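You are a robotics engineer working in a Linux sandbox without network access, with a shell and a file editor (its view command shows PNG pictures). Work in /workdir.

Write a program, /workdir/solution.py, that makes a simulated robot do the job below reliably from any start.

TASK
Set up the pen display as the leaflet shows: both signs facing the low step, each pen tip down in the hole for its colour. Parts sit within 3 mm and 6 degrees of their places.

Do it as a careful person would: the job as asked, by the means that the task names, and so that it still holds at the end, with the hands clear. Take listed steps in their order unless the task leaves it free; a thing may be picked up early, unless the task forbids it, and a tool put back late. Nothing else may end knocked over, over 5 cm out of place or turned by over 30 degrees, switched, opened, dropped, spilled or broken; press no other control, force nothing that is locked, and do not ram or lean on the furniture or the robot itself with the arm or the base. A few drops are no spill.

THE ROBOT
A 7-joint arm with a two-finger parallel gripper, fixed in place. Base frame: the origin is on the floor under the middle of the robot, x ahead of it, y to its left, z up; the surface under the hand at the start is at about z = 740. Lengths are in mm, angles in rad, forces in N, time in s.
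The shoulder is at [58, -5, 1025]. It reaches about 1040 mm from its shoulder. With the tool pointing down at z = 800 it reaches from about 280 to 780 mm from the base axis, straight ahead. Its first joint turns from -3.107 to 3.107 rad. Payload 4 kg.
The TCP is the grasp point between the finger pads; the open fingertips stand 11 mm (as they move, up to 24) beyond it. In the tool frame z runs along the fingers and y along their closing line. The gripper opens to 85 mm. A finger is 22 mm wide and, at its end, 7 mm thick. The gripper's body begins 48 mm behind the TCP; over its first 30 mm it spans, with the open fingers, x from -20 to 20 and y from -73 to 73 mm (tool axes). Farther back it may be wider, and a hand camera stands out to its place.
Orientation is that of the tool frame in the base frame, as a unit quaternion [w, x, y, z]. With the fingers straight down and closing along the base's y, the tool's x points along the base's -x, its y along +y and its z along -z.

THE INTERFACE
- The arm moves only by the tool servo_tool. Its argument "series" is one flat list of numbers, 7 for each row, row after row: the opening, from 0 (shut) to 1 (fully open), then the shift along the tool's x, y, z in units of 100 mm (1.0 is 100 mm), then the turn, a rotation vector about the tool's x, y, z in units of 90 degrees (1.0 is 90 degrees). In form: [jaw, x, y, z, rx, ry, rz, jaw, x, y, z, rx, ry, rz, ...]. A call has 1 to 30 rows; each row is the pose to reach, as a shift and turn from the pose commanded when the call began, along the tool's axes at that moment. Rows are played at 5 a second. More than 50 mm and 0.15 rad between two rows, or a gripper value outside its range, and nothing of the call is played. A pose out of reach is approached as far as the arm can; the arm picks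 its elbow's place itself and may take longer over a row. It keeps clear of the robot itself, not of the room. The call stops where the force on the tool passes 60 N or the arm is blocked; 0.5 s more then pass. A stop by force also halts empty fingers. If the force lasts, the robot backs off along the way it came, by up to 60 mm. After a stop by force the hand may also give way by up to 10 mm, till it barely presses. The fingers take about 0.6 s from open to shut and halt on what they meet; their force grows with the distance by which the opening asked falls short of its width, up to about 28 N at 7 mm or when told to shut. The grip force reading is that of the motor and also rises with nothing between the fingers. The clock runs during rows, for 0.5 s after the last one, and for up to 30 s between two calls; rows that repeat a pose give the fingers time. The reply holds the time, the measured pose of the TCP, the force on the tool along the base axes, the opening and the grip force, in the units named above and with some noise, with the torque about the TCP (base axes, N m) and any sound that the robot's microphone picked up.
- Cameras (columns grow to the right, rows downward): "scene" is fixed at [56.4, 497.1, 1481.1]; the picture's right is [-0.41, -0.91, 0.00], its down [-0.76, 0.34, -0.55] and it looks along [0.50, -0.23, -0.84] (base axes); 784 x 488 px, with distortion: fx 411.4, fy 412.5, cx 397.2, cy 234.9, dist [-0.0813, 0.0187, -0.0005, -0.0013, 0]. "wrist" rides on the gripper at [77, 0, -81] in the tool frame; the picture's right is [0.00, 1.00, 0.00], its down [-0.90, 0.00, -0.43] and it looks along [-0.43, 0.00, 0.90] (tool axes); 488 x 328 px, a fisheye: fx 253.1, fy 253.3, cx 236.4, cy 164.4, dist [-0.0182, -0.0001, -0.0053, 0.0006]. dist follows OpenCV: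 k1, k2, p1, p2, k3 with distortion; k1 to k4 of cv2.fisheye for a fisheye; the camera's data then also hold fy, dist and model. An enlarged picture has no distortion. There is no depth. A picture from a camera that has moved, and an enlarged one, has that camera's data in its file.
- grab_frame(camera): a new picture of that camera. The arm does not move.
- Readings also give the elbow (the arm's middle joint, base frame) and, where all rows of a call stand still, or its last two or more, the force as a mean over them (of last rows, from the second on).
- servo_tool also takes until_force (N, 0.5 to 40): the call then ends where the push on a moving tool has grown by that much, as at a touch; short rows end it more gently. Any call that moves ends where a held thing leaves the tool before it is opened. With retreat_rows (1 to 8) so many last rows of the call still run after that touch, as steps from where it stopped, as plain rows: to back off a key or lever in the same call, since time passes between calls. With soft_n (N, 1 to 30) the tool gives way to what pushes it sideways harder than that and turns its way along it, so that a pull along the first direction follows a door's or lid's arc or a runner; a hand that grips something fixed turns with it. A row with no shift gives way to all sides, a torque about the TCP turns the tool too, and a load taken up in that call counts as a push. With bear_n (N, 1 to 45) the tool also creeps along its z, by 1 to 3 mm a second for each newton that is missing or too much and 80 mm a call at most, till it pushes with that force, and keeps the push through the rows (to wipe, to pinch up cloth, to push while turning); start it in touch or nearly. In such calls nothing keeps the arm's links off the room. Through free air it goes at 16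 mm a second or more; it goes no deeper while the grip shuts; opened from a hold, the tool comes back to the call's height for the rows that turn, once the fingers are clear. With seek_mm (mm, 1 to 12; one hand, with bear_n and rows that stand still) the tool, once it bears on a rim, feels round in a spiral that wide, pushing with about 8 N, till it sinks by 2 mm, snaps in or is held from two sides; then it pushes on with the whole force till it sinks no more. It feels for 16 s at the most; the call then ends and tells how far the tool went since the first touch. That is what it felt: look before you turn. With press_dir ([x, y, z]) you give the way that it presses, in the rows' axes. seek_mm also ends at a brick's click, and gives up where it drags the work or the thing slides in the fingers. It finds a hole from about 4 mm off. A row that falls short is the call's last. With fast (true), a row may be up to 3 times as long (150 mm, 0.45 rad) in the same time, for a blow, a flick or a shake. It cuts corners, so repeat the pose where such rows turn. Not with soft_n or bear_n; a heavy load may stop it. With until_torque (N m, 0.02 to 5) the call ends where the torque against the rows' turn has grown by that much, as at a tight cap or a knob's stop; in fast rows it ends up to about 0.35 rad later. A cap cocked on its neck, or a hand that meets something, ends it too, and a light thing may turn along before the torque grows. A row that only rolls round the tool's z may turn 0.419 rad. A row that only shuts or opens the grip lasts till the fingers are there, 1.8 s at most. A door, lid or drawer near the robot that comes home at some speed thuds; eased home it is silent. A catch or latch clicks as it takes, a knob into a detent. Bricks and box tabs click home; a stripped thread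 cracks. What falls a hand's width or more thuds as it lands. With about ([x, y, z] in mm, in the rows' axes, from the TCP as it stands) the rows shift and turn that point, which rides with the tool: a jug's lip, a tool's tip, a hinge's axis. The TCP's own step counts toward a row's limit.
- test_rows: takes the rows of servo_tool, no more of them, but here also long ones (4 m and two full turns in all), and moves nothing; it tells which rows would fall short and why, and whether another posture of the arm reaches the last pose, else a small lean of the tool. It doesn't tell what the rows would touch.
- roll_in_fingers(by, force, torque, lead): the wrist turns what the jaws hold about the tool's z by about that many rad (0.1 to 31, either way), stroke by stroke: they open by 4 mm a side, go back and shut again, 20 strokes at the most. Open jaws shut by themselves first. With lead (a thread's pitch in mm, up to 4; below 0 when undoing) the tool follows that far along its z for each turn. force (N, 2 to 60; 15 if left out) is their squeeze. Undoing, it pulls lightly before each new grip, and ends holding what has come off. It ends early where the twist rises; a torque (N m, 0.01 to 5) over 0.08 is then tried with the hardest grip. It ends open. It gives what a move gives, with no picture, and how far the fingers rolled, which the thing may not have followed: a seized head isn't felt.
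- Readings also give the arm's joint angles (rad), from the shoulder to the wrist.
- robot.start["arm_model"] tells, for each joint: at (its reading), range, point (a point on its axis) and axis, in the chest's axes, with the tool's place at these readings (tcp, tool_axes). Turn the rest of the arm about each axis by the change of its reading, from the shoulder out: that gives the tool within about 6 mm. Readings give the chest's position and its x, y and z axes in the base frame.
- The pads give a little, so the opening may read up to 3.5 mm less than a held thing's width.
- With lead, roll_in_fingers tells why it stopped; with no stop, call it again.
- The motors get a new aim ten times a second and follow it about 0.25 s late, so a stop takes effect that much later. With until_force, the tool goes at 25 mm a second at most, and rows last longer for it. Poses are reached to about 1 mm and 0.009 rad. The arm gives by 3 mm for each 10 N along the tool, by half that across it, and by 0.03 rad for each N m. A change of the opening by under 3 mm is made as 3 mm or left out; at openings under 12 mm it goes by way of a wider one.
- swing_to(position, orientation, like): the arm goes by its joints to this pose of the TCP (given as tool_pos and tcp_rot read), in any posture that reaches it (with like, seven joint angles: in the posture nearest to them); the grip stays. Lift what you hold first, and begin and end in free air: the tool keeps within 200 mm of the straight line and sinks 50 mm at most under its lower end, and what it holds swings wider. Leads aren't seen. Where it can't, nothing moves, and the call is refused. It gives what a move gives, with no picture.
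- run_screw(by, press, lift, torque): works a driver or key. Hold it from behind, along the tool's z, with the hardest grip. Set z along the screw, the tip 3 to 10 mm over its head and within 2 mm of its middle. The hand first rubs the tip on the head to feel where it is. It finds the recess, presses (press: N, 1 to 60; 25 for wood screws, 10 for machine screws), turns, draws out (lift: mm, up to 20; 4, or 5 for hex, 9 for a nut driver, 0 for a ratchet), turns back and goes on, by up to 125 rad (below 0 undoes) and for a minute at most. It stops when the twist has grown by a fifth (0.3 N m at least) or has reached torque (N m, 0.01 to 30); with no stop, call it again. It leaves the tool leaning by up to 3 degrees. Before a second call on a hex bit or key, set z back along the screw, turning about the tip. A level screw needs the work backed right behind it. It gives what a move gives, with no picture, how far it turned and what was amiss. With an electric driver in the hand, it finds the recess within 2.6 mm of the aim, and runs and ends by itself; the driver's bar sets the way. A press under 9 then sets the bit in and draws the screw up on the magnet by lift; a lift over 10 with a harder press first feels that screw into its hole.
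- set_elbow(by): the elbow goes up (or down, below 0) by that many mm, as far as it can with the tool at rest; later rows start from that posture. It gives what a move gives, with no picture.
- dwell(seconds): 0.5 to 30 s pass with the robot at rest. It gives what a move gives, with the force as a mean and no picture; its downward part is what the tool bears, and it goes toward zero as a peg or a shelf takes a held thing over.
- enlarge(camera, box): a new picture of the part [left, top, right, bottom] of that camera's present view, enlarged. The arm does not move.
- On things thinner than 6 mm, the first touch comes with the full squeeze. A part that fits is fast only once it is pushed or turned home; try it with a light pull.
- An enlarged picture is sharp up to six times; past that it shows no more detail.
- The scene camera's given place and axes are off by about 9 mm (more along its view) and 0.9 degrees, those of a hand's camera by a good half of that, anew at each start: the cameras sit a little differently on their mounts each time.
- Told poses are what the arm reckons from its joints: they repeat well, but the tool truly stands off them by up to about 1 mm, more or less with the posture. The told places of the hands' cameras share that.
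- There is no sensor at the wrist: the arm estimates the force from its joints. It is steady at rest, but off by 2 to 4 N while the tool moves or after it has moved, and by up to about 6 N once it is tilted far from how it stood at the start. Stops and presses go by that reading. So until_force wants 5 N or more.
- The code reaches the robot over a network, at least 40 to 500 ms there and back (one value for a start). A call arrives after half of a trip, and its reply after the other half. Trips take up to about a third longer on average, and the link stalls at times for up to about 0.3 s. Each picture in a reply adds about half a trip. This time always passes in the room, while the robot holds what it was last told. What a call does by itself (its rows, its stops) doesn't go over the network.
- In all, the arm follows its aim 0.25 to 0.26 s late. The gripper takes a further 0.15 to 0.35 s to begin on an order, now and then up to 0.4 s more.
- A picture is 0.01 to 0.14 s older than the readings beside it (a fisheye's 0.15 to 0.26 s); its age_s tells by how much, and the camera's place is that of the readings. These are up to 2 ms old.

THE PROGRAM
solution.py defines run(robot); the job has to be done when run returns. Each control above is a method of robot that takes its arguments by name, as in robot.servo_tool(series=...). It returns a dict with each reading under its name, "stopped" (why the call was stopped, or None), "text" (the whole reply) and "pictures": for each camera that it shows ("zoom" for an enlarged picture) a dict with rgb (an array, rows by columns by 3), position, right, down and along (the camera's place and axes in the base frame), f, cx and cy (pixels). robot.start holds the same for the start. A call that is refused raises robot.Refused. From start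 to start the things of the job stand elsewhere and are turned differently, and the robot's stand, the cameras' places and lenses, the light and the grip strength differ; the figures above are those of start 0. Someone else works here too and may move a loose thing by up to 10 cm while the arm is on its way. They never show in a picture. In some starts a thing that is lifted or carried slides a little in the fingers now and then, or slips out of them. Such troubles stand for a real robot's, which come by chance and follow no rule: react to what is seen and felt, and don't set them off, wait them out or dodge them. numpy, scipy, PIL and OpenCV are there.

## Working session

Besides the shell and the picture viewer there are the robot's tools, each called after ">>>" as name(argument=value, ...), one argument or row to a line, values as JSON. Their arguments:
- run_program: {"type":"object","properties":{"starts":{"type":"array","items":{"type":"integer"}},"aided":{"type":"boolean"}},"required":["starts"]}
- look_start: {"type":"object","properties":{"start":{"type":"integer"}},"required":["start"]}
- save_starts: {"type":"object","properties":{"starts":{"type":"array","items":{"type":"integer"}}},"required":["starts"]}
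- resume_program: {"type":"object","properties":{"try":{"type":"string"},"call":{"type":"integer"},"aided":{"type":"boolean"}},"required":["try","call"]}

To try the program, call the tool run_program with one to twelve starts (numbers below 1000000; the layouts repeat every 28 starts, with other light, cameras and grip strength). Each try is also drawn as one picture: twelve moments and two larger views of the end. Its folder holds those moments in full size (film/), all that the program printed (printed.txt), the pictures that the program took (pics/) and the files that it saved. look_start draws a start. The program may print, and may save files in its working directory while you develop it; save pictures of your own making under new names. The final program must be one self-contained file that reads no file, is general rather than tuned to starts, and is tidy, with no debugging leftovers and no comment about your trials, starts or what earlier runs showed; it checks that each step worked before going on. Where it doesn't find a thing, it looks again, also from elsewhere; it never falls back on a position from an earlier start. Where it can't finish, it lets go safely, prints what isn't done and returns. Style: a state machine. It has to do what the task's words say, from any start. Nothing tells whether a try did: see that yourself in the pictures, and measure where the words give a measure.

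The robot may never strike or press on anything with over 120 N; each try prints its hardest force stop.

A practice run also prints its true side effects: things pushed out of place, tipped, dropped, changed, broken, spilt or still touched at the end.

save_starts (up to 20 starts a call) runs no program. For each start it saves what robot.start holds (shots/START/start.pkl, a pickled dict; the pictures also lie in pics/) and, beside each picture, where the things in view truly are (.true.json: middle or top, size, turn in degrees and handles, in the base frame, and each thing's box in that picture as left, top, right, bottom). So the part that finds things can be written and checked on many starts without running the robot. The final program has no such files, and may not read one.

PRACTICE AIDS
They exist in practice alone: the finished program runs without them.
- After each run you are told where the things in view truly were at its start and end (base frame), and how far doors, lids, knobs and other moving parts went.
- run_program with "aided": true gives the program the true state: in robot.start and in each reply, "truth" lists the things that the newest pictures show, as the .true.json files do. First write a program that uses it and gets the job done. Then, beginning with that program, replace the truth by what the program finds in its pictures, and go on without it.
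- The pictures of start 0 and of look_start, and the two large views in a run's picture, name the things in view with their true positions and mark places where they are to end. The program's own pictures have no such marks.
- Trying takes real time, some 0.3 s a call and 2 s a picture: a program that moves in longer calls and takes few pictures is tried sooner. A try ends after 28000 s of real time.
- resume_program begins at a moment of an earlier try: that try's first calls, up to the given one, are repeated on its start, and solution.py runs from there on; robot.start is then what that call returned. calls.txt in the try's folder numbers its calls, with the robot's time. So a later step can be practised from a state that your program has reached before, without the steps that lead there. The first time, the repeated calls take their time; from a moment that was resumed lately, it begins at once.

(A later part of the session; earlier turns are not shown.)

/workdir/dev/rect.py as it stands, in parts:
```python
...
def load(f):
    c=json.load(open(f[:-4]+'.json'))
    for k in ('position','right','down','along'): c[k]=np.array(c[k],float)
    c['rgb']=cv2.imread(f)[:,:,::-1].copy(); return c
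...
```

```bash
cd /workdir/dev && cat p7_job.py
```

```text
# ---------------------------------------------------------------- the job

TROUBLES_PER_PART, TROUBLES_IN_ALL = 12, 24

# Where a part is set down, attempt after attempt: steps along and across the fingers' pads.
NUDGES = [(0, 0), (0, 0), (0, 0.6), (0, -0.6), (1, 0), (-1, 0), (2, 0), (-2, 0), (0, 0)]


class Job:
    """The state machine. Each state does one step, checks it and returns the next state, or raises Trouble."""

    def __init__(self, robot):
        self.robot = robot
        self.arm = Arm(robot)
        self.eyes = Eyes(robot, self.arm)
        self.world = World(self.arm)
        self.mover = Mover(self.arm, self.world)
        self.overviews = []
        self.part = self.transfer = self.origin = None
        self.attempts = self.troubles = 0
        self.surveyed = False

    def run(self):
        state = self.find_base
        state = resume(self) or state  #dbg
        while state:
            state = hook(self, state) or state  #dbg
            try:
                state = state()
            except (Trouble, self.robot.Refused) as trouble:
                print(f"{state.__name__} {self.part.name if self.part else ''}: {trouble}")
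                log("TROUBLE", trouble, self.arm.reply["t"], self.arm.width, self.arm.reply["stopped"])  #dbg
                state = self.after_trouble(state)
        missing = [part.name for part in self.world.parts if not part.done]
        print("Not done: " + ", ".join(missing) if missing else "The pen display is set up.")
        verdict(self)  #dbg

    def after_trouble(self, state):
        self.troubles += 1
        if self.part:
            self.part.troubles += 1
        if state == self.park:
            return None
        if state == self.put_back or self.troubles > TROUBLES_IN_ALL + 2:
            return self.park
        return self.recover

    # ---- looking

    def facing(self, target):
        """The yaw that keeps the wrist's present roll over the target."""
        return np.arctan2(target[1], target[0]) + np.clip(self.arm.roll_at(self.arm.T), -2.2, 2.2)

    def go_and_see(self, target, distance, yaw=None):
        self.mover.travel(self.mover.vantage(target, self.facing(target) if yaw is None else yaw, distance))

    def look_round(self, centre, radius):
        """Goes over centre and then round it, and yields a wide view from each place."""
        bearing = np.arctan2(centre[1], centre[0])
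        spots = [(0, 0)] + [(radius * np.cos(bearing + a), radius * np.sin(bearing + a)) for a in (1.57, 3.14, -1.57, 0)]
        for k, spot in enumerate(spots):
            target = np.array([*np.add(centre[:2], spot), TABLE_Z])
            target[:2] = unit(target[:2]) * np.clip(np.linalg.norm(target[:2]), 380, 700)
            self.go_and_see(target, 420, np.arctan2(target[1], target[0]) + 1.3 * (-1) ** k)
            yield self.eyes.wide()

    def spot_holder(self, holder, views, centre, half):
        """Searches the views for the holder. Tells whether it is there."""
        shape, others = self.world.dressed(holder)
        spread = ON_TABLE if self.surveyed or holder is not self.world.base else ROUGH
        fit = find_level(holder, shape, centre, half, views, others, spread)
        log("  spot", holder.name, twist(fit.T), round(fit.share, 2), fit.count)  #dbg
        if fit.good(0.6, 100):
            holder.set(fit.T)
        return fit.good(0.6, 100)

    def find_holder(self, holder, centre, half):
        if not any(self.spot_holder(holder, [view], centre, half) for view in self.look_round(centre, 0.6 * half)):
            raise Trouble(f"the {holder.name} is nowhere to be seen")

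    def measure_holder(self, holder):
        """Fits the holder and its load to a new picture. Returns that view, or None if the holder isn't there."""
        shape, others = self.world.dressed(holder)
        view = self.eyes.close(shape, holder.T, others)
        fit = hunt(shape, flat(*holder.T[:2, 3], holder.height, yaw_of(holder.T)), [view], others, ON_TABLE)
        log("  holder", holder.name, twist(inv(holder.T) @ fit.T), round(fit.share, 2), fit.count)  #dbg
        if fit.good(0.62):
            holder.set(fit.T)
        return view if fit.good(0.62) or fit.blind else None

    def measure_part(self, part, *spreads, views=None):
        """Fits the part to the views or a new one, with more doubt only where that fits clearly better.

        Tells whether it is there."""
        others, best = self.world.solids(part), None
        views = views or [self.eyes.close(part.shape, part.T, others, 18)]
        for spread in spreads:
            fit = fit_near(part, part.T, views, others, spread)
            if best is None or fit.share > best.share + 0.08:
                best = fit
            log("  part", twist(inv(part.T) @ fit.T), round(fit.share, 2), fit.count)  #dbg
            if best.good(0.75, 20):
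                break
        seen = best.good(0.45 if part.kind is PENS else 0.6, 20)
        if seen and part.kind is not PENS:
            part.set(best.T)
        return seen or best.blind

    def measure_held(self):
        """Follows a part that has slid in the fingers, as far as the camera can tell."""
        part, tool = self.part, inv(self.part.local)
        if self.transfer.grasp.width > 20:
            self.measure_part(part, doubt([1.5, 0.5, 1.5], [0.006, 0.02, 0.006], tool),
                              doubt([5, 0.5, 7], [0.01, 0.12, 0.01], tool))
        elif part.kind is SIDES:
            others = self.world.solids(part)
            fit = fit_steps(part.T, self.eyes.close(SIDE, part.T, others, 18), others, tool)
            log("  steps", twist(inv(part.T) @ fit.T), round(fit.share, 2), fit.count)  #dbg
            part.set(fit.T)
        elif part.kind is not PENS:
            self.measure_part(part, doubt([2.5, 0.5, 0.01], [0.006, 1e-4, 0.006], shift(*tool[:3, 3])))

    def examine(self, part, T):
        """The fit of a part that is expected near T, to pictures from two sides."""
        centre, others, views = apply(T, part.shape.middle), self.world.solids(part), []
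        for roll in (1, -1) if self.arm.roll_at(self.arm.T) > 0 else (-1, 1):
            self.go_and_see(centre, max(250, TABLE_Z + 320 - centre[2]), np.arctan2(centre[1], centre[0]) + 1.2 * roll)
            views.append(self.eyes.close(part.shape, T, others, 30))
        fit = fit_loose(part, T, views, others)
        fit.T = self.world.rested(part, fit.T)
        log("  examine", twist(fit.T), round(fit.share, 2), fit.count, self.world.can_be_at(part, fit.T))  #dbg
        return fit if self.world.can_be_at(part, fit.T) else Fit(T, 0, 0)

    def front_and_back(self, target, distance):
        """Views of the display from its front and from its back, since one alone hardly tells high from near."""
        base, views = self.world.base, []
        for yaw in sorted(yaw_of(base.T) + QUARTER_TURNS[1::2], key=lambda yaw: abs(wrap(yaw - yaw_of(self.arm.T)))):
            self.go_and_see(target, distance, yaw)
            views.append(self.measure_holder(base))
        if not all(views):
            raise Trouble("the base is not where it was")
        return views

    def settle(self, part, seat, seated):
        """Notes the part as sitting in the seat if it was measured there. Tells whether it was."""
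        distance, angle = apart(seat.holder.T @ seated, part.T)
        log("  settle", twist(inv(seat.holder.T @ seated) @ part.T)) if distance < 20 and angle < 0.4 else 0  #dbg
        sits = distance < (6 if part.kind is PENS else 2.4) and angle < (0.07 if seat is part.seat else 0.035)
        if sits:
            part.sit(seat, seated)
        return sits

    def found_at(self, part, T):
        """Notes where the part was found: in a seat, or loose."""
        part.rest_on(None, T)
        seats = self.world.free(self.world.rests[part.kind] + [part.seat])
        any(self.settle(part, seat, seat.local @ flat(0, 0, 0, spin))
            for seat in seats for spin in (part.kind.spins if seat is part.seat else QUARTER_TURNS))

    # ---- states: getting to know the table

    def find_base(self):
        arm, base = self.arm, self.world.base
        self.part, self.surveyed, self.overviews = None, False, []
        found = not self.troubles and self.spot_holder(base, [self.eyes.lens], arm.T[:3, 3], 500)
        arm.play(arm.through(self.mover.rising(arm.T, TABLE_Z + 340 - arm.T[2, 3])))
        if not found:
            self.find_holder(base, arm.T[:3, 3], 500)
        return self.calibrate

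    def calibrate(self):
        """Learns from six views of the base how the hand camera sits."""
        eyes, base = self.eyes, self.world.base
        centre, views, poses = base.T[:3, 3], [], []
        for distance, roll in ((400, 2.1), (400, 0), (400, -2.1), (240, -2.1), (240, 0), (240, 2.1)):
            self.go_and_see(centre, distance, np.arctan2(centre[1], centre[0]) + roll)
            if distance > 300:
                self.overviews.append(eyes.wide())
            views.append(eyes.close(BASE, base.T, [], 16))
            poses.append(find_level(base, BASE, centre, 45, views[-1:], [], 2 * ROUGH).T)
            mount, T, residual = calibrate(views, poses, eyes.told_mount)
            if residual > 2.0:
                raise Trouble("the views of the base disagree")
            eyes.mount = mount
            base.set(T)
        log("  base", twist(T), "residual", residual, twist(inv(eyes.told_mount) @ mount))  #dbg
        for view in self.overviews:
            view.mount = eyes.mount
        return self.find_boards

    def find_boards(self):
        centre = self.world.base.centre
        for board in (self.world.pen_board, self.world.parts_board):
            if not self.spot_holder(board, self.overviews, centre, 500):
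                self.find_holder(board, centre, 500)
        return self.read_pen_board

    def read_pen_board(self):
        """Tells the pens apart by their colours, and the signs' faces by their print."""
        world, board, views = self.world, self.world.pen_board, []
        for side, y in ((1, 70), (-1, -20)):
            self.go_and_see(apply(board.T, (0, y, 20)), 360, yaw_of(board.T) + side * np.pi / 2)
            views.append(self.measure_holder(board))
        if not all(views):
            raise Trouble("the pen board is not where it was")
        shares = np.array([[pen_colour(pen.hue, other.T, views, world.solids(other)) for other in world.pens]
                           for pen in world.pens])
        sockets = [world.pens[k].place for k in linear_sum_assignment(-shares)[1]]
        log("  colours", shares[linear_sum_assignment(-shares)])  #dbg
        for pen, socket in zip(world.pens, sockets):
            pen.sit(socket, socket.local)
        for sign in world.signs:
            if not faces_front(sign.shape, sign.T, views, world.solids(sign)):
                sign.local = sign.local @ flat(0, 0, 0, np.pi)
        self.surveyed, self.part = True, world.riser
        world.riser.last_pose = world.parts_board.T @ flat(70, 60, 0, np.pi / 2)
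        return self.search

    # ---- states: moving one part

    def choose(self):
        """Takes a part of the leaflet's next step that the fingers can get at. Without the stand, nothing can follow."""
        waiting = [part for part in self.world.parts if not part.done]
        hopeful = [part for part in waiting if part.troubles < TROUBLES_PER_PART]
        self.part = None
        if any(part.kind in STAND and part not in hopeful for part in waiting):
            return self.park
        if not hopeful:
            return self.inspect
        for self.part in hopeful:
            if not self.part.known:
                return self.search
        for self.part in [part for part in hopeful if part.step == hopeful[0].step]:
            self.transfer = self.mover.plan(self.part)
            if self.transfer:
                return self.approach
        return self.drag

    def approach(self):
        """Goes over the part and makes sure that it is there."""
        part = self.part
        log("  plan", self.transfer.seat.holder.name, twist(self.transfer.seated), "grasp", twist(self.transfer.grasp.T), round(self.transfer.cost, 1))  #dbg
        self.arm.jaw = self.transfer.grasp.opening / 85
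        self.mover.travel(self.mover.above(part.T @ self.transfer.grasp.T, 50, 60))
        if part.kind is PENS and part.holder and not self.measure_holder(part.holder):
            raise Trouble(f"the {part.holder.name} is not where it was")
        if not self.measure_part(part, part.kind.play, 2.5 * part.kind.play):
            raise Trouble("it is not where it was")
        return self.take

    def take(self):
        arm, part, grasp = self.arm, self.part, self.transfer.grasp
        pick, lift = part.T @ grasp.T, self.world.lift_to_free(part, part.T)
        arm.play(arm.through(self.mover.sinking(shift(0, 0, 6) @ pick @ shift(0, 0, -24)), 20))
        if not arm.play(arm.through([shift(0, 0, 6) @ pick, pick, pick], 5), until_force=12):
            log("  touch", twist(inv(pick) @ arm.T))  #dbg
            if apart(pick, arm.T)[0] > 4:
                raise Trouble("the fingers met something")
            arm.move(shift(0, 0, 1.5) @ arm.aim)
        arm.open_to(0)
        log("  grip", arm.width, arm.force, twist(inv(pick) @ arm.T))  #dbg
        if not -3.7 < arm.width - grasp.width < 2.5:
            raise Trouble("the fingers closed on something else")
        self.origin = arm.T
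        part.rest_on(arm, arm.T @ untwist(twist(inv(arm.T) @ pick) * (1, 0, 1, 0, 1, 0)) @ inv(grasp.T))
        arm.move(shift(0, 0, lift) @ arm.aim, step=8)
        return self.carry

    def hand_for(self, height, aside=(0, 0, 0)):
        """The tool's pose that puts the held part so high over its seat."""
        seat = self.transfer.seat
        frame = seat.holder.T @ shift(*seat.local[:3, 3])
        tipped = frame @ turn_about((0, 0, 16), (seat.tilt, 0, 0)) @ shift(0, 0, height) @ inv(frame)
        return shift(*aside) @ tipped @ self.transfer.T @ inv(self.part.local)

    def height(self):
        balance = self.part.kind.balance
        return apply(self.part.T, balance)[2] - apply(self.transfer.T, balance)[2]

    def lower(self, poses, force):
        """Lowers the part until it touches. A touch higher than the seat's rim shows that it has slid by so much."""
        if self.arm.play(poses, until_force=force):
            return
        excess = self.height() - self.transfer.seat.sink - 1.5
        log("  felt", self.height(), self.arm.force, str(self.arm.reply["stopped"])[:30])  #dbg
        if excess > 32:
            raise Trouble("something is in the way")
        if excess > 1:
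            self.part.set(shift(0, 0, -excess) @ self.part.T)

    def carry(self):
        """Brings the part over its seat, looks whether that is still there, and goes down to it."""
        part, seat, grasp, self.attempts = self.part, self.transfer.seat, self.transfer.grasp, 0
        aside = -8 * seat.holder.T[:3, 1] * (part.kind is RAILS)
        self.mover.travel(self.mover.above(self.hand_for(seat.sink + 8, aside), 15, 25))
        self.measure_held()
        if apart(grasp.T, inv(part.local))[1] > 0.12:
            return self.rethink
        if not self.measure_holder(seat.holder):
            return self.follow_holder
        self.lower(self.arm.through(self.mover.sinking(self.hand_for(seat.sink + 8, aside)), 5), 12)
        return self.insert

    def rethink(self):
        """Finds a new move for a part that has swung in the fingers."""
        self.part.troubles += 1
        transfer = self.mover.replan(self.part, Grasp(inv(self.part.local), self.transfer.grasp.widths))
        if transfer is None or self.part.troubles >= TROUBLES_PER_PART:
            return self.put_back
        self.transfer = transfer
        return self.carry

    def follow_holder(self):
        """Finds the base or board again, with the part in the hand."""
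        holder = self.transfer.seat.holder
        self.find_holder(holder, holder.centre, 200)
        return self.rethink

    def insert(self):
        """Lines the part up with its seat and lowers it; where it lands on a rim, lifts it for another attempt.

        A sign that stops a little high rests on a rim with one end; only if it always does has it slid in the fingers."""
        arm, seat = self.arm, self.transfer.seat
        pointed = self.part.kind is PENS and seat.sink > 0
        if self.height() < seat.sink + 5:
            arm.move(shift(0, 0, seat.sink + 8 - self.height()) @ arm.aim, step=6)
        if self.attempts == len(NUDGES):
            self.part.troubles += 1
            return self.put_back
        if not self.measure_holder(seat.holder):
            return self.follow_holder
        across = unit(arm.T[:3, 1] * (1, 1, 0))
        aside = (6 if pointed else 2) * np.dot(NUDGES[self.attempts], [np.cross(across, UP), across])
        self.attempts += 1
        arm.move(self.hand_for(seat.sink + 3, aside), step=6)
        way = [self.hand_for(seat.sink - 20, aside), self.hand_for(seat.sink - 32), self.hand_for(seat.drop)] if pointed \
            else [self.hand_for(seat.drop, aside)]
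        self.lower(arm.through(way + way[-1:], 4 if pointed else 2), 8)
        log("  down ", twist(inv(self.transfer.T) @ self.part.T), seat.holder.T[:3, :3].T @ arm.force)  #dbg
        self.measure_held()
        log("  seen ", twist(inv(self.transfer.T) @ self.part.T))  #dbg
        upright = apart(self.transfer.T, self.part.T)[1] < 0.06 + seat.tilt
        limit = min(seat.caught, 6.0) if self.part in self.world.signs and self.attempts < 5 else seat.caught
        return self.release if upright and self.height() < limit else self.insert

    def release(self):
        """Lets go and draws back. Behind a tipped part there is no room: there the hand leaves toward the front."""
        arm, seat = self.arm, self.transfer.seat
        back = arm.aim
        if seat.tilt:
            arm.open_to(self.transfer.grasp.parting, shift(*-0.8 * seat.T[:3, 1]) @ arm.aim)
            back = turn_about(apply(seat.T, (0, 0, self.part.shape.high[2] - 2.5)), (0.22 - seat.tilt) * seat.T[:3, 0]) @ arm.aim
        else:
            arm.open_to(self.transfer.grasp.parting)
        self.part.rest_on(seat.holder, self.transfer.T)
        way = self.mover.rising(back @ shift(0, 0, -30), 30)
        arm.play(arm.through([back] + way + way[-1:], 10))
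        return self.check if seat is self.part.seat else self.locate

    def check(self):
        """Sees whether the part sits in its seat. If it stands there askew, it is taken anew."""
        part = self.part
        views = self.front_and_back(part.centre, 250) if part in self.world.signs else None
        if not self.measure_part(part, part.kind.play, 2 * part.kind.play if part.kind is PENS else ASKEW, views=views):
            raise Trouble("it is not in its place")
        return self.choose if self.settle(part, self.transfer.seat, self.transfer.seated) else self.locate

    # ---- states: when something has gone wrong

    def locate(self):
        """Measures a part that has been left somewhere for a new grasp."""
        self.part.troubles += 1
        fit = self.examine(self.part, self.part.T)
        if not fit.good(self.part.kind.clear_fit):
            return self.search
        self.found_at(self.part, fit.T)
        return self.choose

    def drag(self):
        """Drags a flat part with the fingertips to where they can get round it."""
        arm, part, way = self.arm, self.part, self.mover.drag_way(self.part)
        if way is None:
            part.troubles += 2
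            raise Trouble("the fingers cannot get at it")
        hand, step = way
        log("  drag", twist(hand), step[:3, 3])  #dbg
        arm.jaw = DRAG_OPENING / 85
        self.mover.travel(self.mover.above(hand, 30, 40))
        arm.play(arm.through(self.mover.sinking(shift(0, 0, 8) @ hand), 15))
        if arm.move(shift(0, 0, -6) @ hand, step=3, until_force=6):
            raise Trouble("it is not under the fingers")
        arm.play([arm.aim] * 4 + arm.line(step @ arm.aim, 3), bear_n=6, until_force=22)
        part.rest_on(None, step @ part.T)
        arm.play(arm.through(self.mover.rising(arm.aim, 45), 10))
        return self.locate

    def put_back(self):
        """Sets the part down where it was taken."""
        arm, part = self.arm, self.part
        self.mover.travel(self.mover.above(self.origin, 30, 25))
        arm.play(arm.through(self.mover.sinking(self.origin), 4), until_force=8)
        arm.open_to(self.transfer.grasp.opening)
        part.rest_on(None, part.T)
        arm.play(arm.through(self.mover.rising(arm.aim @ shift(0, 0, -30), 30), 10))
        return self.survey

    def recover(self):
        """Gets the hand clear, then carries on with the part or looks at everything again."""
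        arm, part = self.arm, self.part
        held = part is not None and part.holder is arm
        if held and arm.holding:
            return self.carry if part.troubles < TROUBLES_PER_PART and self.troubles < TROUBLES_IN_ALL else self.put_back
        if held:
            part.lose()
        elif part is not None and part.known:
            part.rest_on(None, part.T)
        arm.open_to(max(arm.width + 6, 16))
        arm.play(arm.through(self.mover.rising(arm.aim, max(45, TABLE_Z + 250 - arm.aim[2, 3])), 10))
        if self.troubles >= TROUBLES_IN_ALL:
            return self.park
        return self.survey if self.surveyed else self.find_base

    def survey(self):
        """Measures the base and the boards anew with the parts that wait on them, and finds one that has been moved."""
        for holder in self.world.holders:
            self.go_and_see(holder.centre, 400)
            if not self.measure_holder(holder):
                self.find_holder(holder, holder.centre, 200)
            for part in self.world.parts:
                if part.holder is holder and part.kind in STAND and not part.done:
                    self.measure_part(part, part.kind.play)
        return self.locate if self.part and self.part.known and self.part.troubles < TROUBLES_PER_PART else self.choose

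    def search(self):
        """Looks for the part all round its last place. A clear fit ends the search; else the best one is taken."""
        part, tried, fits = self.part, [], [Fit(None, 0, 0)]
        part.lose()
        for view in self.look_round(part.last_pose[:3, 3], 220):
            guesses = guess_poses(part, view, self.world)
            log("  guesses", [(twist(g.T).round(1).tolist(), round(g.share, 2), g.count) for g in guesses[:4]])  #dbg
            for guess in guesses[:3]:
                if not fits[0].good(part.kind.clear_fit) and not any(part.kind.alike(guess.T, T) for T in tried):
                    tried.append(guess.T)
                    fits = ranked(fits + [self.examine(part, guess.T)])
            if fits[0].good(part.kind.clear_fit):
                break
        if not fits[0].good(0.62):
            part.troubles += 3
            raise Trouble("it is nowhere to be seen")
        self.found_at(part, fits[0].T)
        return self.choose

    # ---- states: the end

    def inspect(self):
        """Looks the whole display over. A sign or pen that has left its place is set in again."""
        world = self.world
        views = self.front_and_back(apply(world.base.T, (0, 0, 90)), 330)
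        for part in world.signs + world.pens:
            if part.done:
                fit = fit_near(part, part.T, views, world.solids(part), 2 * part.kind.play)
                log("  inspect", part.name, twist(inv(part.T) @ fit.T), round(fit.share, 2), fit.count)  #dbg
                if not fit.good(0.45) or (part.kind is not PENS and apart(part.T, fit.T)[0] > 2.6):
                    self.part = part
                    raise Trouble("it has left its place")
        return self.park

    def park(self):
        """Leaves the hand empty, open and well over the table."""
        arm = self.arm
        if arm.holding:
            arm.move(shift(0, 0, TABLE_Z - arm.aim[2, 3]) @ arm.aim, step=5, until_force=8)
            arm.open_to(arm.width + 14)
            self.part.lose()
        arm.play(arm.through(self.mover.rising(arm.aim, TABLE_Z + 340 - arm.aim[2, 3])))
        arm.open_to(85)
        return None


def run(robot):
    Job(robot).run()
```

```bash
cd /workdir/dev && cat hooks.py dbg.py lg.sh faults.txt mode.txt ed.py sheet.py plan_test.py; ls; ls ../runs | tail -5
```

```text
MODE = open("/workdir/dev/mode.txt").read().split() or [""]
START = int(os.getcwd().split("start")[-1])
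RNG = np.random.default_rng(START)
FAULTS = {}
if MODE[0] == "faults":
    FAULTS = eval(open("/workdir/dev/faults.txt").read()).get(START, {})
def true_name(p):
    return {"left side": "stepped side", "right side": "stepped side", "riser": "riser block", "low rail": "pen rail", "high rail": "pen rail"}.get(p.name, p.name.replace(" pen", " click pen"))
def truths(job):
    seen = {}
    for cam in ("scene", "wrist"):
        for t in job.robot.grab_frame(camera=cam).get("truth", []): seen[t["name"], tuple(t["centre"])] = t
    return list(seen.values())
def resume(job):
    return None
def let_slip(job, h, along=0.0):
    arm = job.arm; w = arm.width
    if along:
        goal = job.mover.above(job.hand_for(job.transfer.seat.sink + 8), 15, 25)
        rows = arm.through(job.mover.legs_to(goal)[0]); k = max(1, int(len(rows) * along))
        arm.play(rows[:k]); more = rows[k:k + 3] or [arm.aim]
    else:
        rows = arm.line(shift(0, 0, h) @ arm.aim, 30)
        more = arm.line(shift(0, 0, min(h + 60, arm.headroom(arm.aim))) @ arm.aim, 20, rows[-1])
        arm.play(rows)
    arm.jaw = (w + 4) / 85
    arm.play([arm.aim] * 2); job.part.lose()
    arm.play(more + more[-1:] * 2)
def hook(job, state):
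    log(f"[{job.arm.reply['t']:.0f}]", state.__name__, job.part.name if job.part else "")
    if state.__name__ == "carry" and job.part.name in FAULTS:
        f = FAULTS.pop(job.part.name)
        def slip():
            let_slip(job, *f)
            raise Trouble("injected slip")
        return slip
    if state.__name__ == "choose" and "until" in FAULTS and not [k for k in FAULTS if k != "until"] and all(p.done for p in job.world.parts if p.step <= FAULTS["until"]):
        return job.park
def verdict(job):
    try:
        seen = truths(job)
        if not seen: return
        b = [t for t in seen if t["name"] == "resin base"][0]
        B = flat(*b["centre"][:2], 764, yaw_of(job.world.base.T)); out = []
        for p in job.world.parts:
            if "until" in FAULTS and p.step > FAULTS["until"]: continue
            want = apply(B @ p.seat.local, p.shape.middle)
            c = [t for t in seen if t["name"] == true_name(p)]
            if not c: out.append(p.name[:5] + "?"); continue
            t = min(c, key=lambda t: np.linalg.norm(t["centre"] - want)); d = np.linalg.norm(t["centre"] - want)
            if d > 2.8 or t["tilt"] > 4: out.append(f"{p.name} {d:.1f}mm {t['tilt']}deg")
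        print("VERDICT", out or "ok", "t", round(job.arm.reply["t"]))
    except Exception as e:
        print("verdict failed", repr(e))
import time, os, pickle, glob  #dbg
np.set_printoptions(precision=3, suppress=True, linewidth=190)  #dbg
def log(*a):  #dbg
    with open("log.txt", "a") as f: print(*a, file=f)  #dbg
exec(open("/workdir/dev/hooks.py").read()) if os.path.exists("/workdir/dev/hooks.py") else None  #dbg
#!/bin/bash
# lg.sh run_dir from_pattern [n]
sed -n "/$2/,\$p" /workdir/runs/$1/log.txt | grep -v -E "^  (way|holder|print|elbow|loose|seen)" | sed 's/  */ /g' | cut -c1-${4:-170} | head -${3:-60}
{101: {"green pen": (0,.3), "purple pen": (0,.45), "gold pen": (0,.25)},
 102: {"left side": (0,.3), "right side": (0,.4), "until": 1},
 103: {"price sign": (0,.3), "header sign": (0,.35), "until": 5},
 104: {"riser": (0,.4), "low rail": (0,.35), "high rail": (0,.5), "until": 4},
 105: {"blue pen": (0,.6), "red pen": (0,.35), "pink pen": (0,.8)},
}
faults
def sub(f,a,b,n=1):
    s=open(f).read(); assert s.count(a)==n,(f,a,s.count(a)); open(f,'w').write(s.replace(a,b))
"""sheet.py run cols item... ; item = time in s of an enlarge call (nearest) or a path inside the run"""
import sys, cv2, numpy as np, glob
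run, cols = sys.argv[1], int(sys.argv[2]); ims=[]
times=[float(l.split()[1]) for l in open(f'/workdir/runs/{run}/calls.txt') if 'enlarge' in l]
zooms=sorted(glob.glob(f'/workdir/runs/{run}/pics/*_zoom.png'), key=lambda f:int(f.split('/')[-1].split('_')[0]))
for k in sys.argv[3:]:
    f = zooms[int(np.argmin(np.abs(np.array(times)-float(k))))] if k[0].isdigit() else f'/workdir/runs/{run}/{k}'
    im = cv2.imread(f); W,H = 1500//cols, int(1500//cols*0.72)
    s = min(W/im.shape[1], H/im.shape[0]); im = cv2.resize(im,None,fx=s,fy=s,interpolation=cv2.INTER_AREA)
    c = np.zeros((H,W,3),np.uint8); c[:im.shape[0],:im.shape[1]] = im[:H,:W]; cv2.putText(c,k[-14:]+' '+f.split('/')[-1][:3],(5,20),0,0.6,(0,0,255),2); ims.append(c)
while len(ims)%cols: ims.append(ims[0]*0)
cv2.imwrite('/workdir/dev/a.png', np.vstack([np.hstack(ims[i:i+cols]) for i in range(0,len(ims),cols)]))
from off import *
import off
class R: pass
for i in map(int,sys.argv[1:]) if len(sys.argv)>1 else range(28):
    r=R(); r.start=pickle.load(open(f'/workdir/shots/{i}/start.pkl','rb'))
    A=Arm(r); W=true_world(i,A)
    if W is None: print(i,'no world'); continue
    M=Mover(A,W); notes=[]
    off.log=lambda *a: None
    def go(goal,tag):
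        p=A.through(sum(M.legs_to(goal),[]))
        g=min(W.gap(M.body(T)) for T in p[::2]); st=max(A.stretch(T) for T in p)
        g0=min(W.gap(M.body(T)) for T in (p[0],p[-1]))
        lean=max(np.arccos(-T[2,2]) for T in p)
        if g<min(8,g0-1) or st>3 or lean>0.7: notes.append(f'{tag} gap {g:.0f} st {st:.0f} lean {lean:.1f}')
        A.T=A.aim=goal; A.joints[6]=A.roll_at(goal)
    t0=time.time()
    for p in W.parts:
      while not p.done:
        t=M.plan(p)
        if t is None: notes.append(p.name+' NO PLAN'); p.sit(p.seat,p.seat.local); break
        g=t.grasp.T
        if t.seat is not p.seat or p.kind is SIDES and t.grasp.cost>0 or p.kind is not SIDES and t.grasp.cost>1.6: notes.append(f'{p.name} {t.seat.holder.name} g{g[:3,3].round(0).tolist()} lean {np.arccos(-g[2,2]):.2f} c{t.cost:.1f}')
        A.width=t.grasp.opening; lift=W.lift_to_free(p,p.T)
        go(M.above(p.T@g,50,60),p.name+' appr')
        A.T=A.aim=p.T@g; p.rest_on(A,p.T); A.width=t.grasp.width; A.T=A.aim=shift(0,0,lift)@A.T
        go(M.above(shift(0,0,t.seat.sink+8)@t.T@inv(p.local),15,25),p.name+' carry')
        A.T=A.aim=t.T@g; p.sit(t.seat,t.seated); A.T=A.aim=M.rising(A.T@shift(0,0,-30),30)[-1]
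    print(i,round(time.time()-t0),notes,flush=True)
a.png
b.png
c.png
cat.py
dbg.py
downs.py
ed.py
faults.txt
held_data.py
hooks.py
lay.py
lg.sh
lib0.py
m0.png
m12.png
m18.png
m24.png
m6.png
mk.sh
mode.txt
mont.py
off.py
p1_geom.py
p2_vision.py
p3_arm.py
p4_world.py
p5_look.py
p6_move.py
p7_job.py
pen_test.py
plan_test.py
rec_test.py
rect.py
sheet.py
summ.py
t.py
t2.py
t3.py
x_run.py
026_start22
026_start23
026_start45
027_start101
028_start101
```

```bash
cd /workdir/dev && cat x_run.py; cat ../runs/028_start101/printed.txt | tail -30; ls ../runs/026_start23; head -5 ../runs/026_start23/calls.txt; cat off.py | head -60
```

```text
def run(robot):
    arm = Arm(robot); arm.jaw = 0.0
    print(arm.force, arm.width)
    arm.move(shift(0, 0, 13) @ arm.aim, step=3)
    print(arm.force)
    T = arm.aim
    for k, turn in enumerate([(0.12, 0, 0), (0, 0.1, 0), (0.2, 0, 0), (0, 0, 0.1), (0.25, 0, 0), (0, 0.2, 0)]):
        turn = np.array(turn)
        arm.play(arm.through([T @ pose(turn=turn), T @ pose(turn=-turn), T, T, T]))
        print(k, arm.T[:3, 3].round(1), arm.force, arm.reply["wrist_torque"], arm.width, arm.reply["stopped"])
        if arm.force[2] > -2.5: break
    robot.grab_frame(camera="scene"); robot.grab_frame(camera="wrist")
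[-0.7  4.5  0.6] 4.0
[-1.7  1.2 -5.9]
0 [636.9 234.2 806.4] [-1.8  0.9  1.2] [-0.31, -0.32, 0.19] 4.0 None
calls.txt
film
film.png
log.txt
pics
printed.txt
solution.py
1 2.7 s servo_tool
2 7.3 s servo_tool
3 11.9 s servo_tool
4 14.1 s servo_tool
5 14.2 s grab_frame
# offline helpers
import sys, json, pickle, glob, os, time
sys.path.insert(0,'/workdir/dev')
src=''.join(open(f).read() for f in sorted(glob.glob('/workdir/dev/p[0-9]_*.py')))
exec(compile(src,'core','exec'))
np.set_printoptions(precision=3,suppress=True,linewidth=170)
def told(p):
    T=np.eye(4); T[:3,:3]=Rotation.from_matrix(np.array([p['right'],p['down'],p['along']]).T).as_matrix(); T[:3,3]=p['position']; return T
s_,c_=0.4308,0.9024
M0=np.eye(4); M0[:3,:3]=Rotation.from_matrix(np.array([[0,1,0],[-c_,0,-s_],[-s_,0,c_]]).T).as_matrix(); M0[:3,3]=[77.2,0,-81.4]
def loadpic(f):
    p=json.load(open(f[:-4]+'.json')); p['rgb']=cv2.imread(f)[:,:,::-1].copy(); return p
def wview(p,mount=None,width=85):
    if isinstance(p,str): p=loadpic(p)
    return View(p,told(p)@inv(M0),M0.copy() if mount is None else mount,width)
def sview(p):
    if isinstance(p,str): p=loadpic(p)
    return View(p,np.eye(4),told(p))
def draw(view,items,others=(),sc=2):
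    im=cv2.resize(view.rgb.astype(np.uint8),None,fx=sc,fy=sc,interpolation=cv2.INTER_CUBIC)
    for shape,T in items:
        o,w,_,pts=edge_terms(shape,T,view,others,1.5)
        u=view.pixels(apply(T,pts))
        for (x,y),ok in zip(u,(abs(o)<0.9)&(w>0.2)):
            cv2.circle(im,(int(((x+.5)*sc-.5)*16),int(((y+.5)*sc-.5)*16)),14,(0,255,0) if ok else (255,0,0),-1,cv2.LINE_AA,4)
    return im
def save(ims,nc=3,f='/workdir/dev/a.png'):
    H=max(i.shape[0] for i in ims); W=max(i.shape[1] for i in ims); nr=(len(ims)+nc-1)//nc
    M=np.zeros((H*nr,W*nc,3),np.uint8)
    for k,i in enumerate(ims):
        r,c=divmod(k,nc); M[r*H:r*H+i.shape[0],c*W:c*W+i.shape[1]]=i
    cv2.imwrite(f,M[:,:,::-1])
def truth(i):
    T={}
    for c in ('scene','wrist'):
        for t in json.load(open(f'/workdir/shots/{i}/pics/000_{c}.true.json'))['things']: T[(t['name'],tuple(t['centre']))]=t
    return list(T.values())
def log(*a): print(*a)
def true_world(i,arm):
    W=World(arm); L=truth(i); T={t['name']:t for t in L}
    P=lambda t,z:flat(*t['centre'][:2],z,np.radians(t['yaw']))
    W.base.set(P(T['resin base'],764))
    if 'stand parts board' in T: W.parts_board.set(P(T['stand parts board'],758))
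    else:
        S=[t for t in L if t['name']=='stepped side']; c=np.mean([t['centre'] for t in S],0)
        W.parts_board.set(flat(*c[:2],758,np.radians(S[0]['yaw']))@shift(37.5*(len(S)>1),-56,0))
    if 'pen and sign board' in T: W.pen_board.set(P(T['pen and sign board'],758))
    elif 'header sign' in T: W.pen_board.set(P(T['header sign'],758)@shift(0,-105,0))
    else: return None
    W.riser.set(P(T['riser block'],758))
    return W
def run_mount(run):
    for l in open(f'/workdir/runs/{run}/log.txt'):
        if 'residual' in l:
            d=np.array(l[l.rindex('[')+1:l.rindex(']')].split(),float)
            b=np.array(l[l.index('[')+1:l.index(']')].split(),float)
            st=json.load(open(f'/workdir/runs/{run}/pics/000_wrist.json'))
            return M0@untwist(d),untwist(b)
```

```bash
cd /workdir/dev && grep -h "grip " ../runs/026_start45/log.txt | sed 's/  */ /g' | cut -c1-120; python3 - <<'E'
import pickle
s=pickle.load(open('/workdir/shots/0/start.pkl','rb'))
import pprint; pprint.pprint(s['arm_model'],width=200)
E
```

```text
 grip 6.0 [ 1.2 -0.9 -1.6] [-0.142 0.177 -0.522 0.005 -0.002 0.002]
 grip 6.0 [ 2.1 0.1 -2.1] [ 0.323 -0.156 -0.152 0. 0.006 0.002]
 grip 36.0 [ 0.7 0. -1.8] [-0.075 -0.305 -1.007 0.001 -0.002 -0.001]
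 grip 36.0 [-0.5 0.3 -0.5] [ 0.353 0.505 -0.594 -0.007 -0.002 0. ]
 grip 36.0 [1. 0.1 0.4] [ 0.105 -0.02 -0.576 -0.002 0.004 -0.002]
 grip 4.1 [ 1.5 -0.5 -0.9] [-0.347 -0.407 0.416 0.002 -0.007 -0.004]
 grip 4.1 [ 2.7 2.2 -1.2] [ 0.357 0.057 -0.172 0.006 -0.003 0.001]
 grip 11.2 [-0.1 -0.3 1.1] [ 0.513 0.249 -0.376 0.002 0.001 -0. ]
 grip 11.2 [ 0.9 -0.2 -0.9] [ 0.471 0.179 -0.314 -0.006 0.004 0.007]
 grip 11.2 [1.1 0.6 1.4] [ 0.253 0.243 -0.319 -0.002 -0.001 0.002]
 grip 11.2 [1.9 0.9 0.2] [ 0.278 0.046 -0.381 -0. -0.004 -0.005]
 grip 11.2 [ 1.9 -0.2 -0.8] [ 0.718 -0.179 -0.418 -0.003 0.003 -0.002]
 grip 11.2 [0.8 0.8 3.3] [ 0.376 0.126 -1.542 -0.006 -0. -0. ]
{'at': [-0.31538, 0.3098, -0.88628, 1.72247, 0.25307, 1.22871, 2.51118],
 'axis': [[0.0, 0.0, 1.0], [0.3101, 0.9507, 0.0], [-0.2898, 0.0945, -0.9524], [-0.5053, 0.83, 0.2362], [-0.7597, -0.5577, 0.3344], [-0.5917, 0.8062, 0.0003], [-0.0007, -0.0008, 1.0]],
 'point': [[60.0, 0.0, -128.4], [58.3, -5.1, 0.0], [117.3, -31.1, 200.4], [175.1, -45.7, 402.2], [330.2, 75.9, 334.0], [410.6, 135.1, 298.6], [410.6, 135.4, 131.2]],
 'range': [[-3.05433, 3.05433], [-2.19911, 2.19911], [-3.05433, 3.05433], [0.03491, 2.53073], [-3.05433, 3.05433], [-2.04204, 2.04204], [-3.05433, 3.05433]],
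 'slides': [False, False, False, False, False, False, False],
 'tcp': [410.7, 135.5, -10.9],
 'tool_axes': [[-1.0, -0.0028, -0.0007], [-0.0028, 1.0, 0.0008], [0.0007, 0.0008, -1.0]]}
```

```bash
cd /workdir/dev && grep -n -E "^\[|TROUBLE|grip|touch|plan|examine" ../runs/026_start23/log.txt | sed -n '/price sign/,$p' | sed 's/  */ /g' | cut -c1-170 | head -40; grep -n "" ../runs/026_start23/calls.txt | awk '{print $2}' | sed -n '1p;$p'
```

```text
120:[274] approach price sign
121: plan base [ 0. -54. 4. 0. 0. 0.] grasp [-4. 0. 36. 0. 3.142 0. ] 6.1
124:[280] take price sign
125: grip 4.1 [-0.6 -0.3 -1.8] [-0.321 -0.257 -0.114 -0. 0.002 0.008]
126:[288] carry price sign
128:TROUBLE the fingers are empty 291.5 0.0 stopped in row 13: the held thing left the tool; the commanded pose is now the measured one
129:[292] recover price sign
130:[295] survey price sign
134:[307] choose price sign
135:[307] search price sign
140: examine [698.341 224.163 760.166 1.391 -0.517 -0.577] 0.82 464 True
141:[331] choose price sign
142:[331] approach price sign
143: plan parts board [-17.297 62. 2. 1.209 1.209 1.209] grasp [ 0. 21.158 16. 1.571 -0. -0. ] 38.3
145:[335] take price sign
146:TROUBLE the fingers are empty 346.1 0.0 None
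147:[346] recover price sign
148:[354] survey price sign
152:[366] locate price sign
156: examine [687.948 211.197 760.11 1.499 -0.553 -0.553] 0.97 396 True
157:[378] choose price sign
158:[378] approach header sign
159: plan base [ 0. 57. 164. 0. 0. 0.] grasp [-4. 0. 42.6 0. 2.942 0. ] 4.2
162:[386] take header sign
163: grip 4.1 [-2. -1. -0.3] [-0.622 0.002 -0.309 -0.001 -0. -0. ]
164:[393] carry header sign
168:[404] insert header sign
173:[410] release header sign
174:[414] check header sign
180:[429] choose header sign
181:[429] drag price sign
182:TROUBLE the fingers cannot get at it 428.6 18.1 None
183:[429] recover price sign
184:[437] survey price sign
188:[448] locate price sign
193: examine [687.949 211.426 759.717 1.499 -0.553 -0.553] 0.82 401 True
194:[462] choose price sign
195:[462] drag price sign
196:TROUBLE the fingers cannot get at it 461.8 24.0 None
197:[462] recover price sign
2.7
762.4
```

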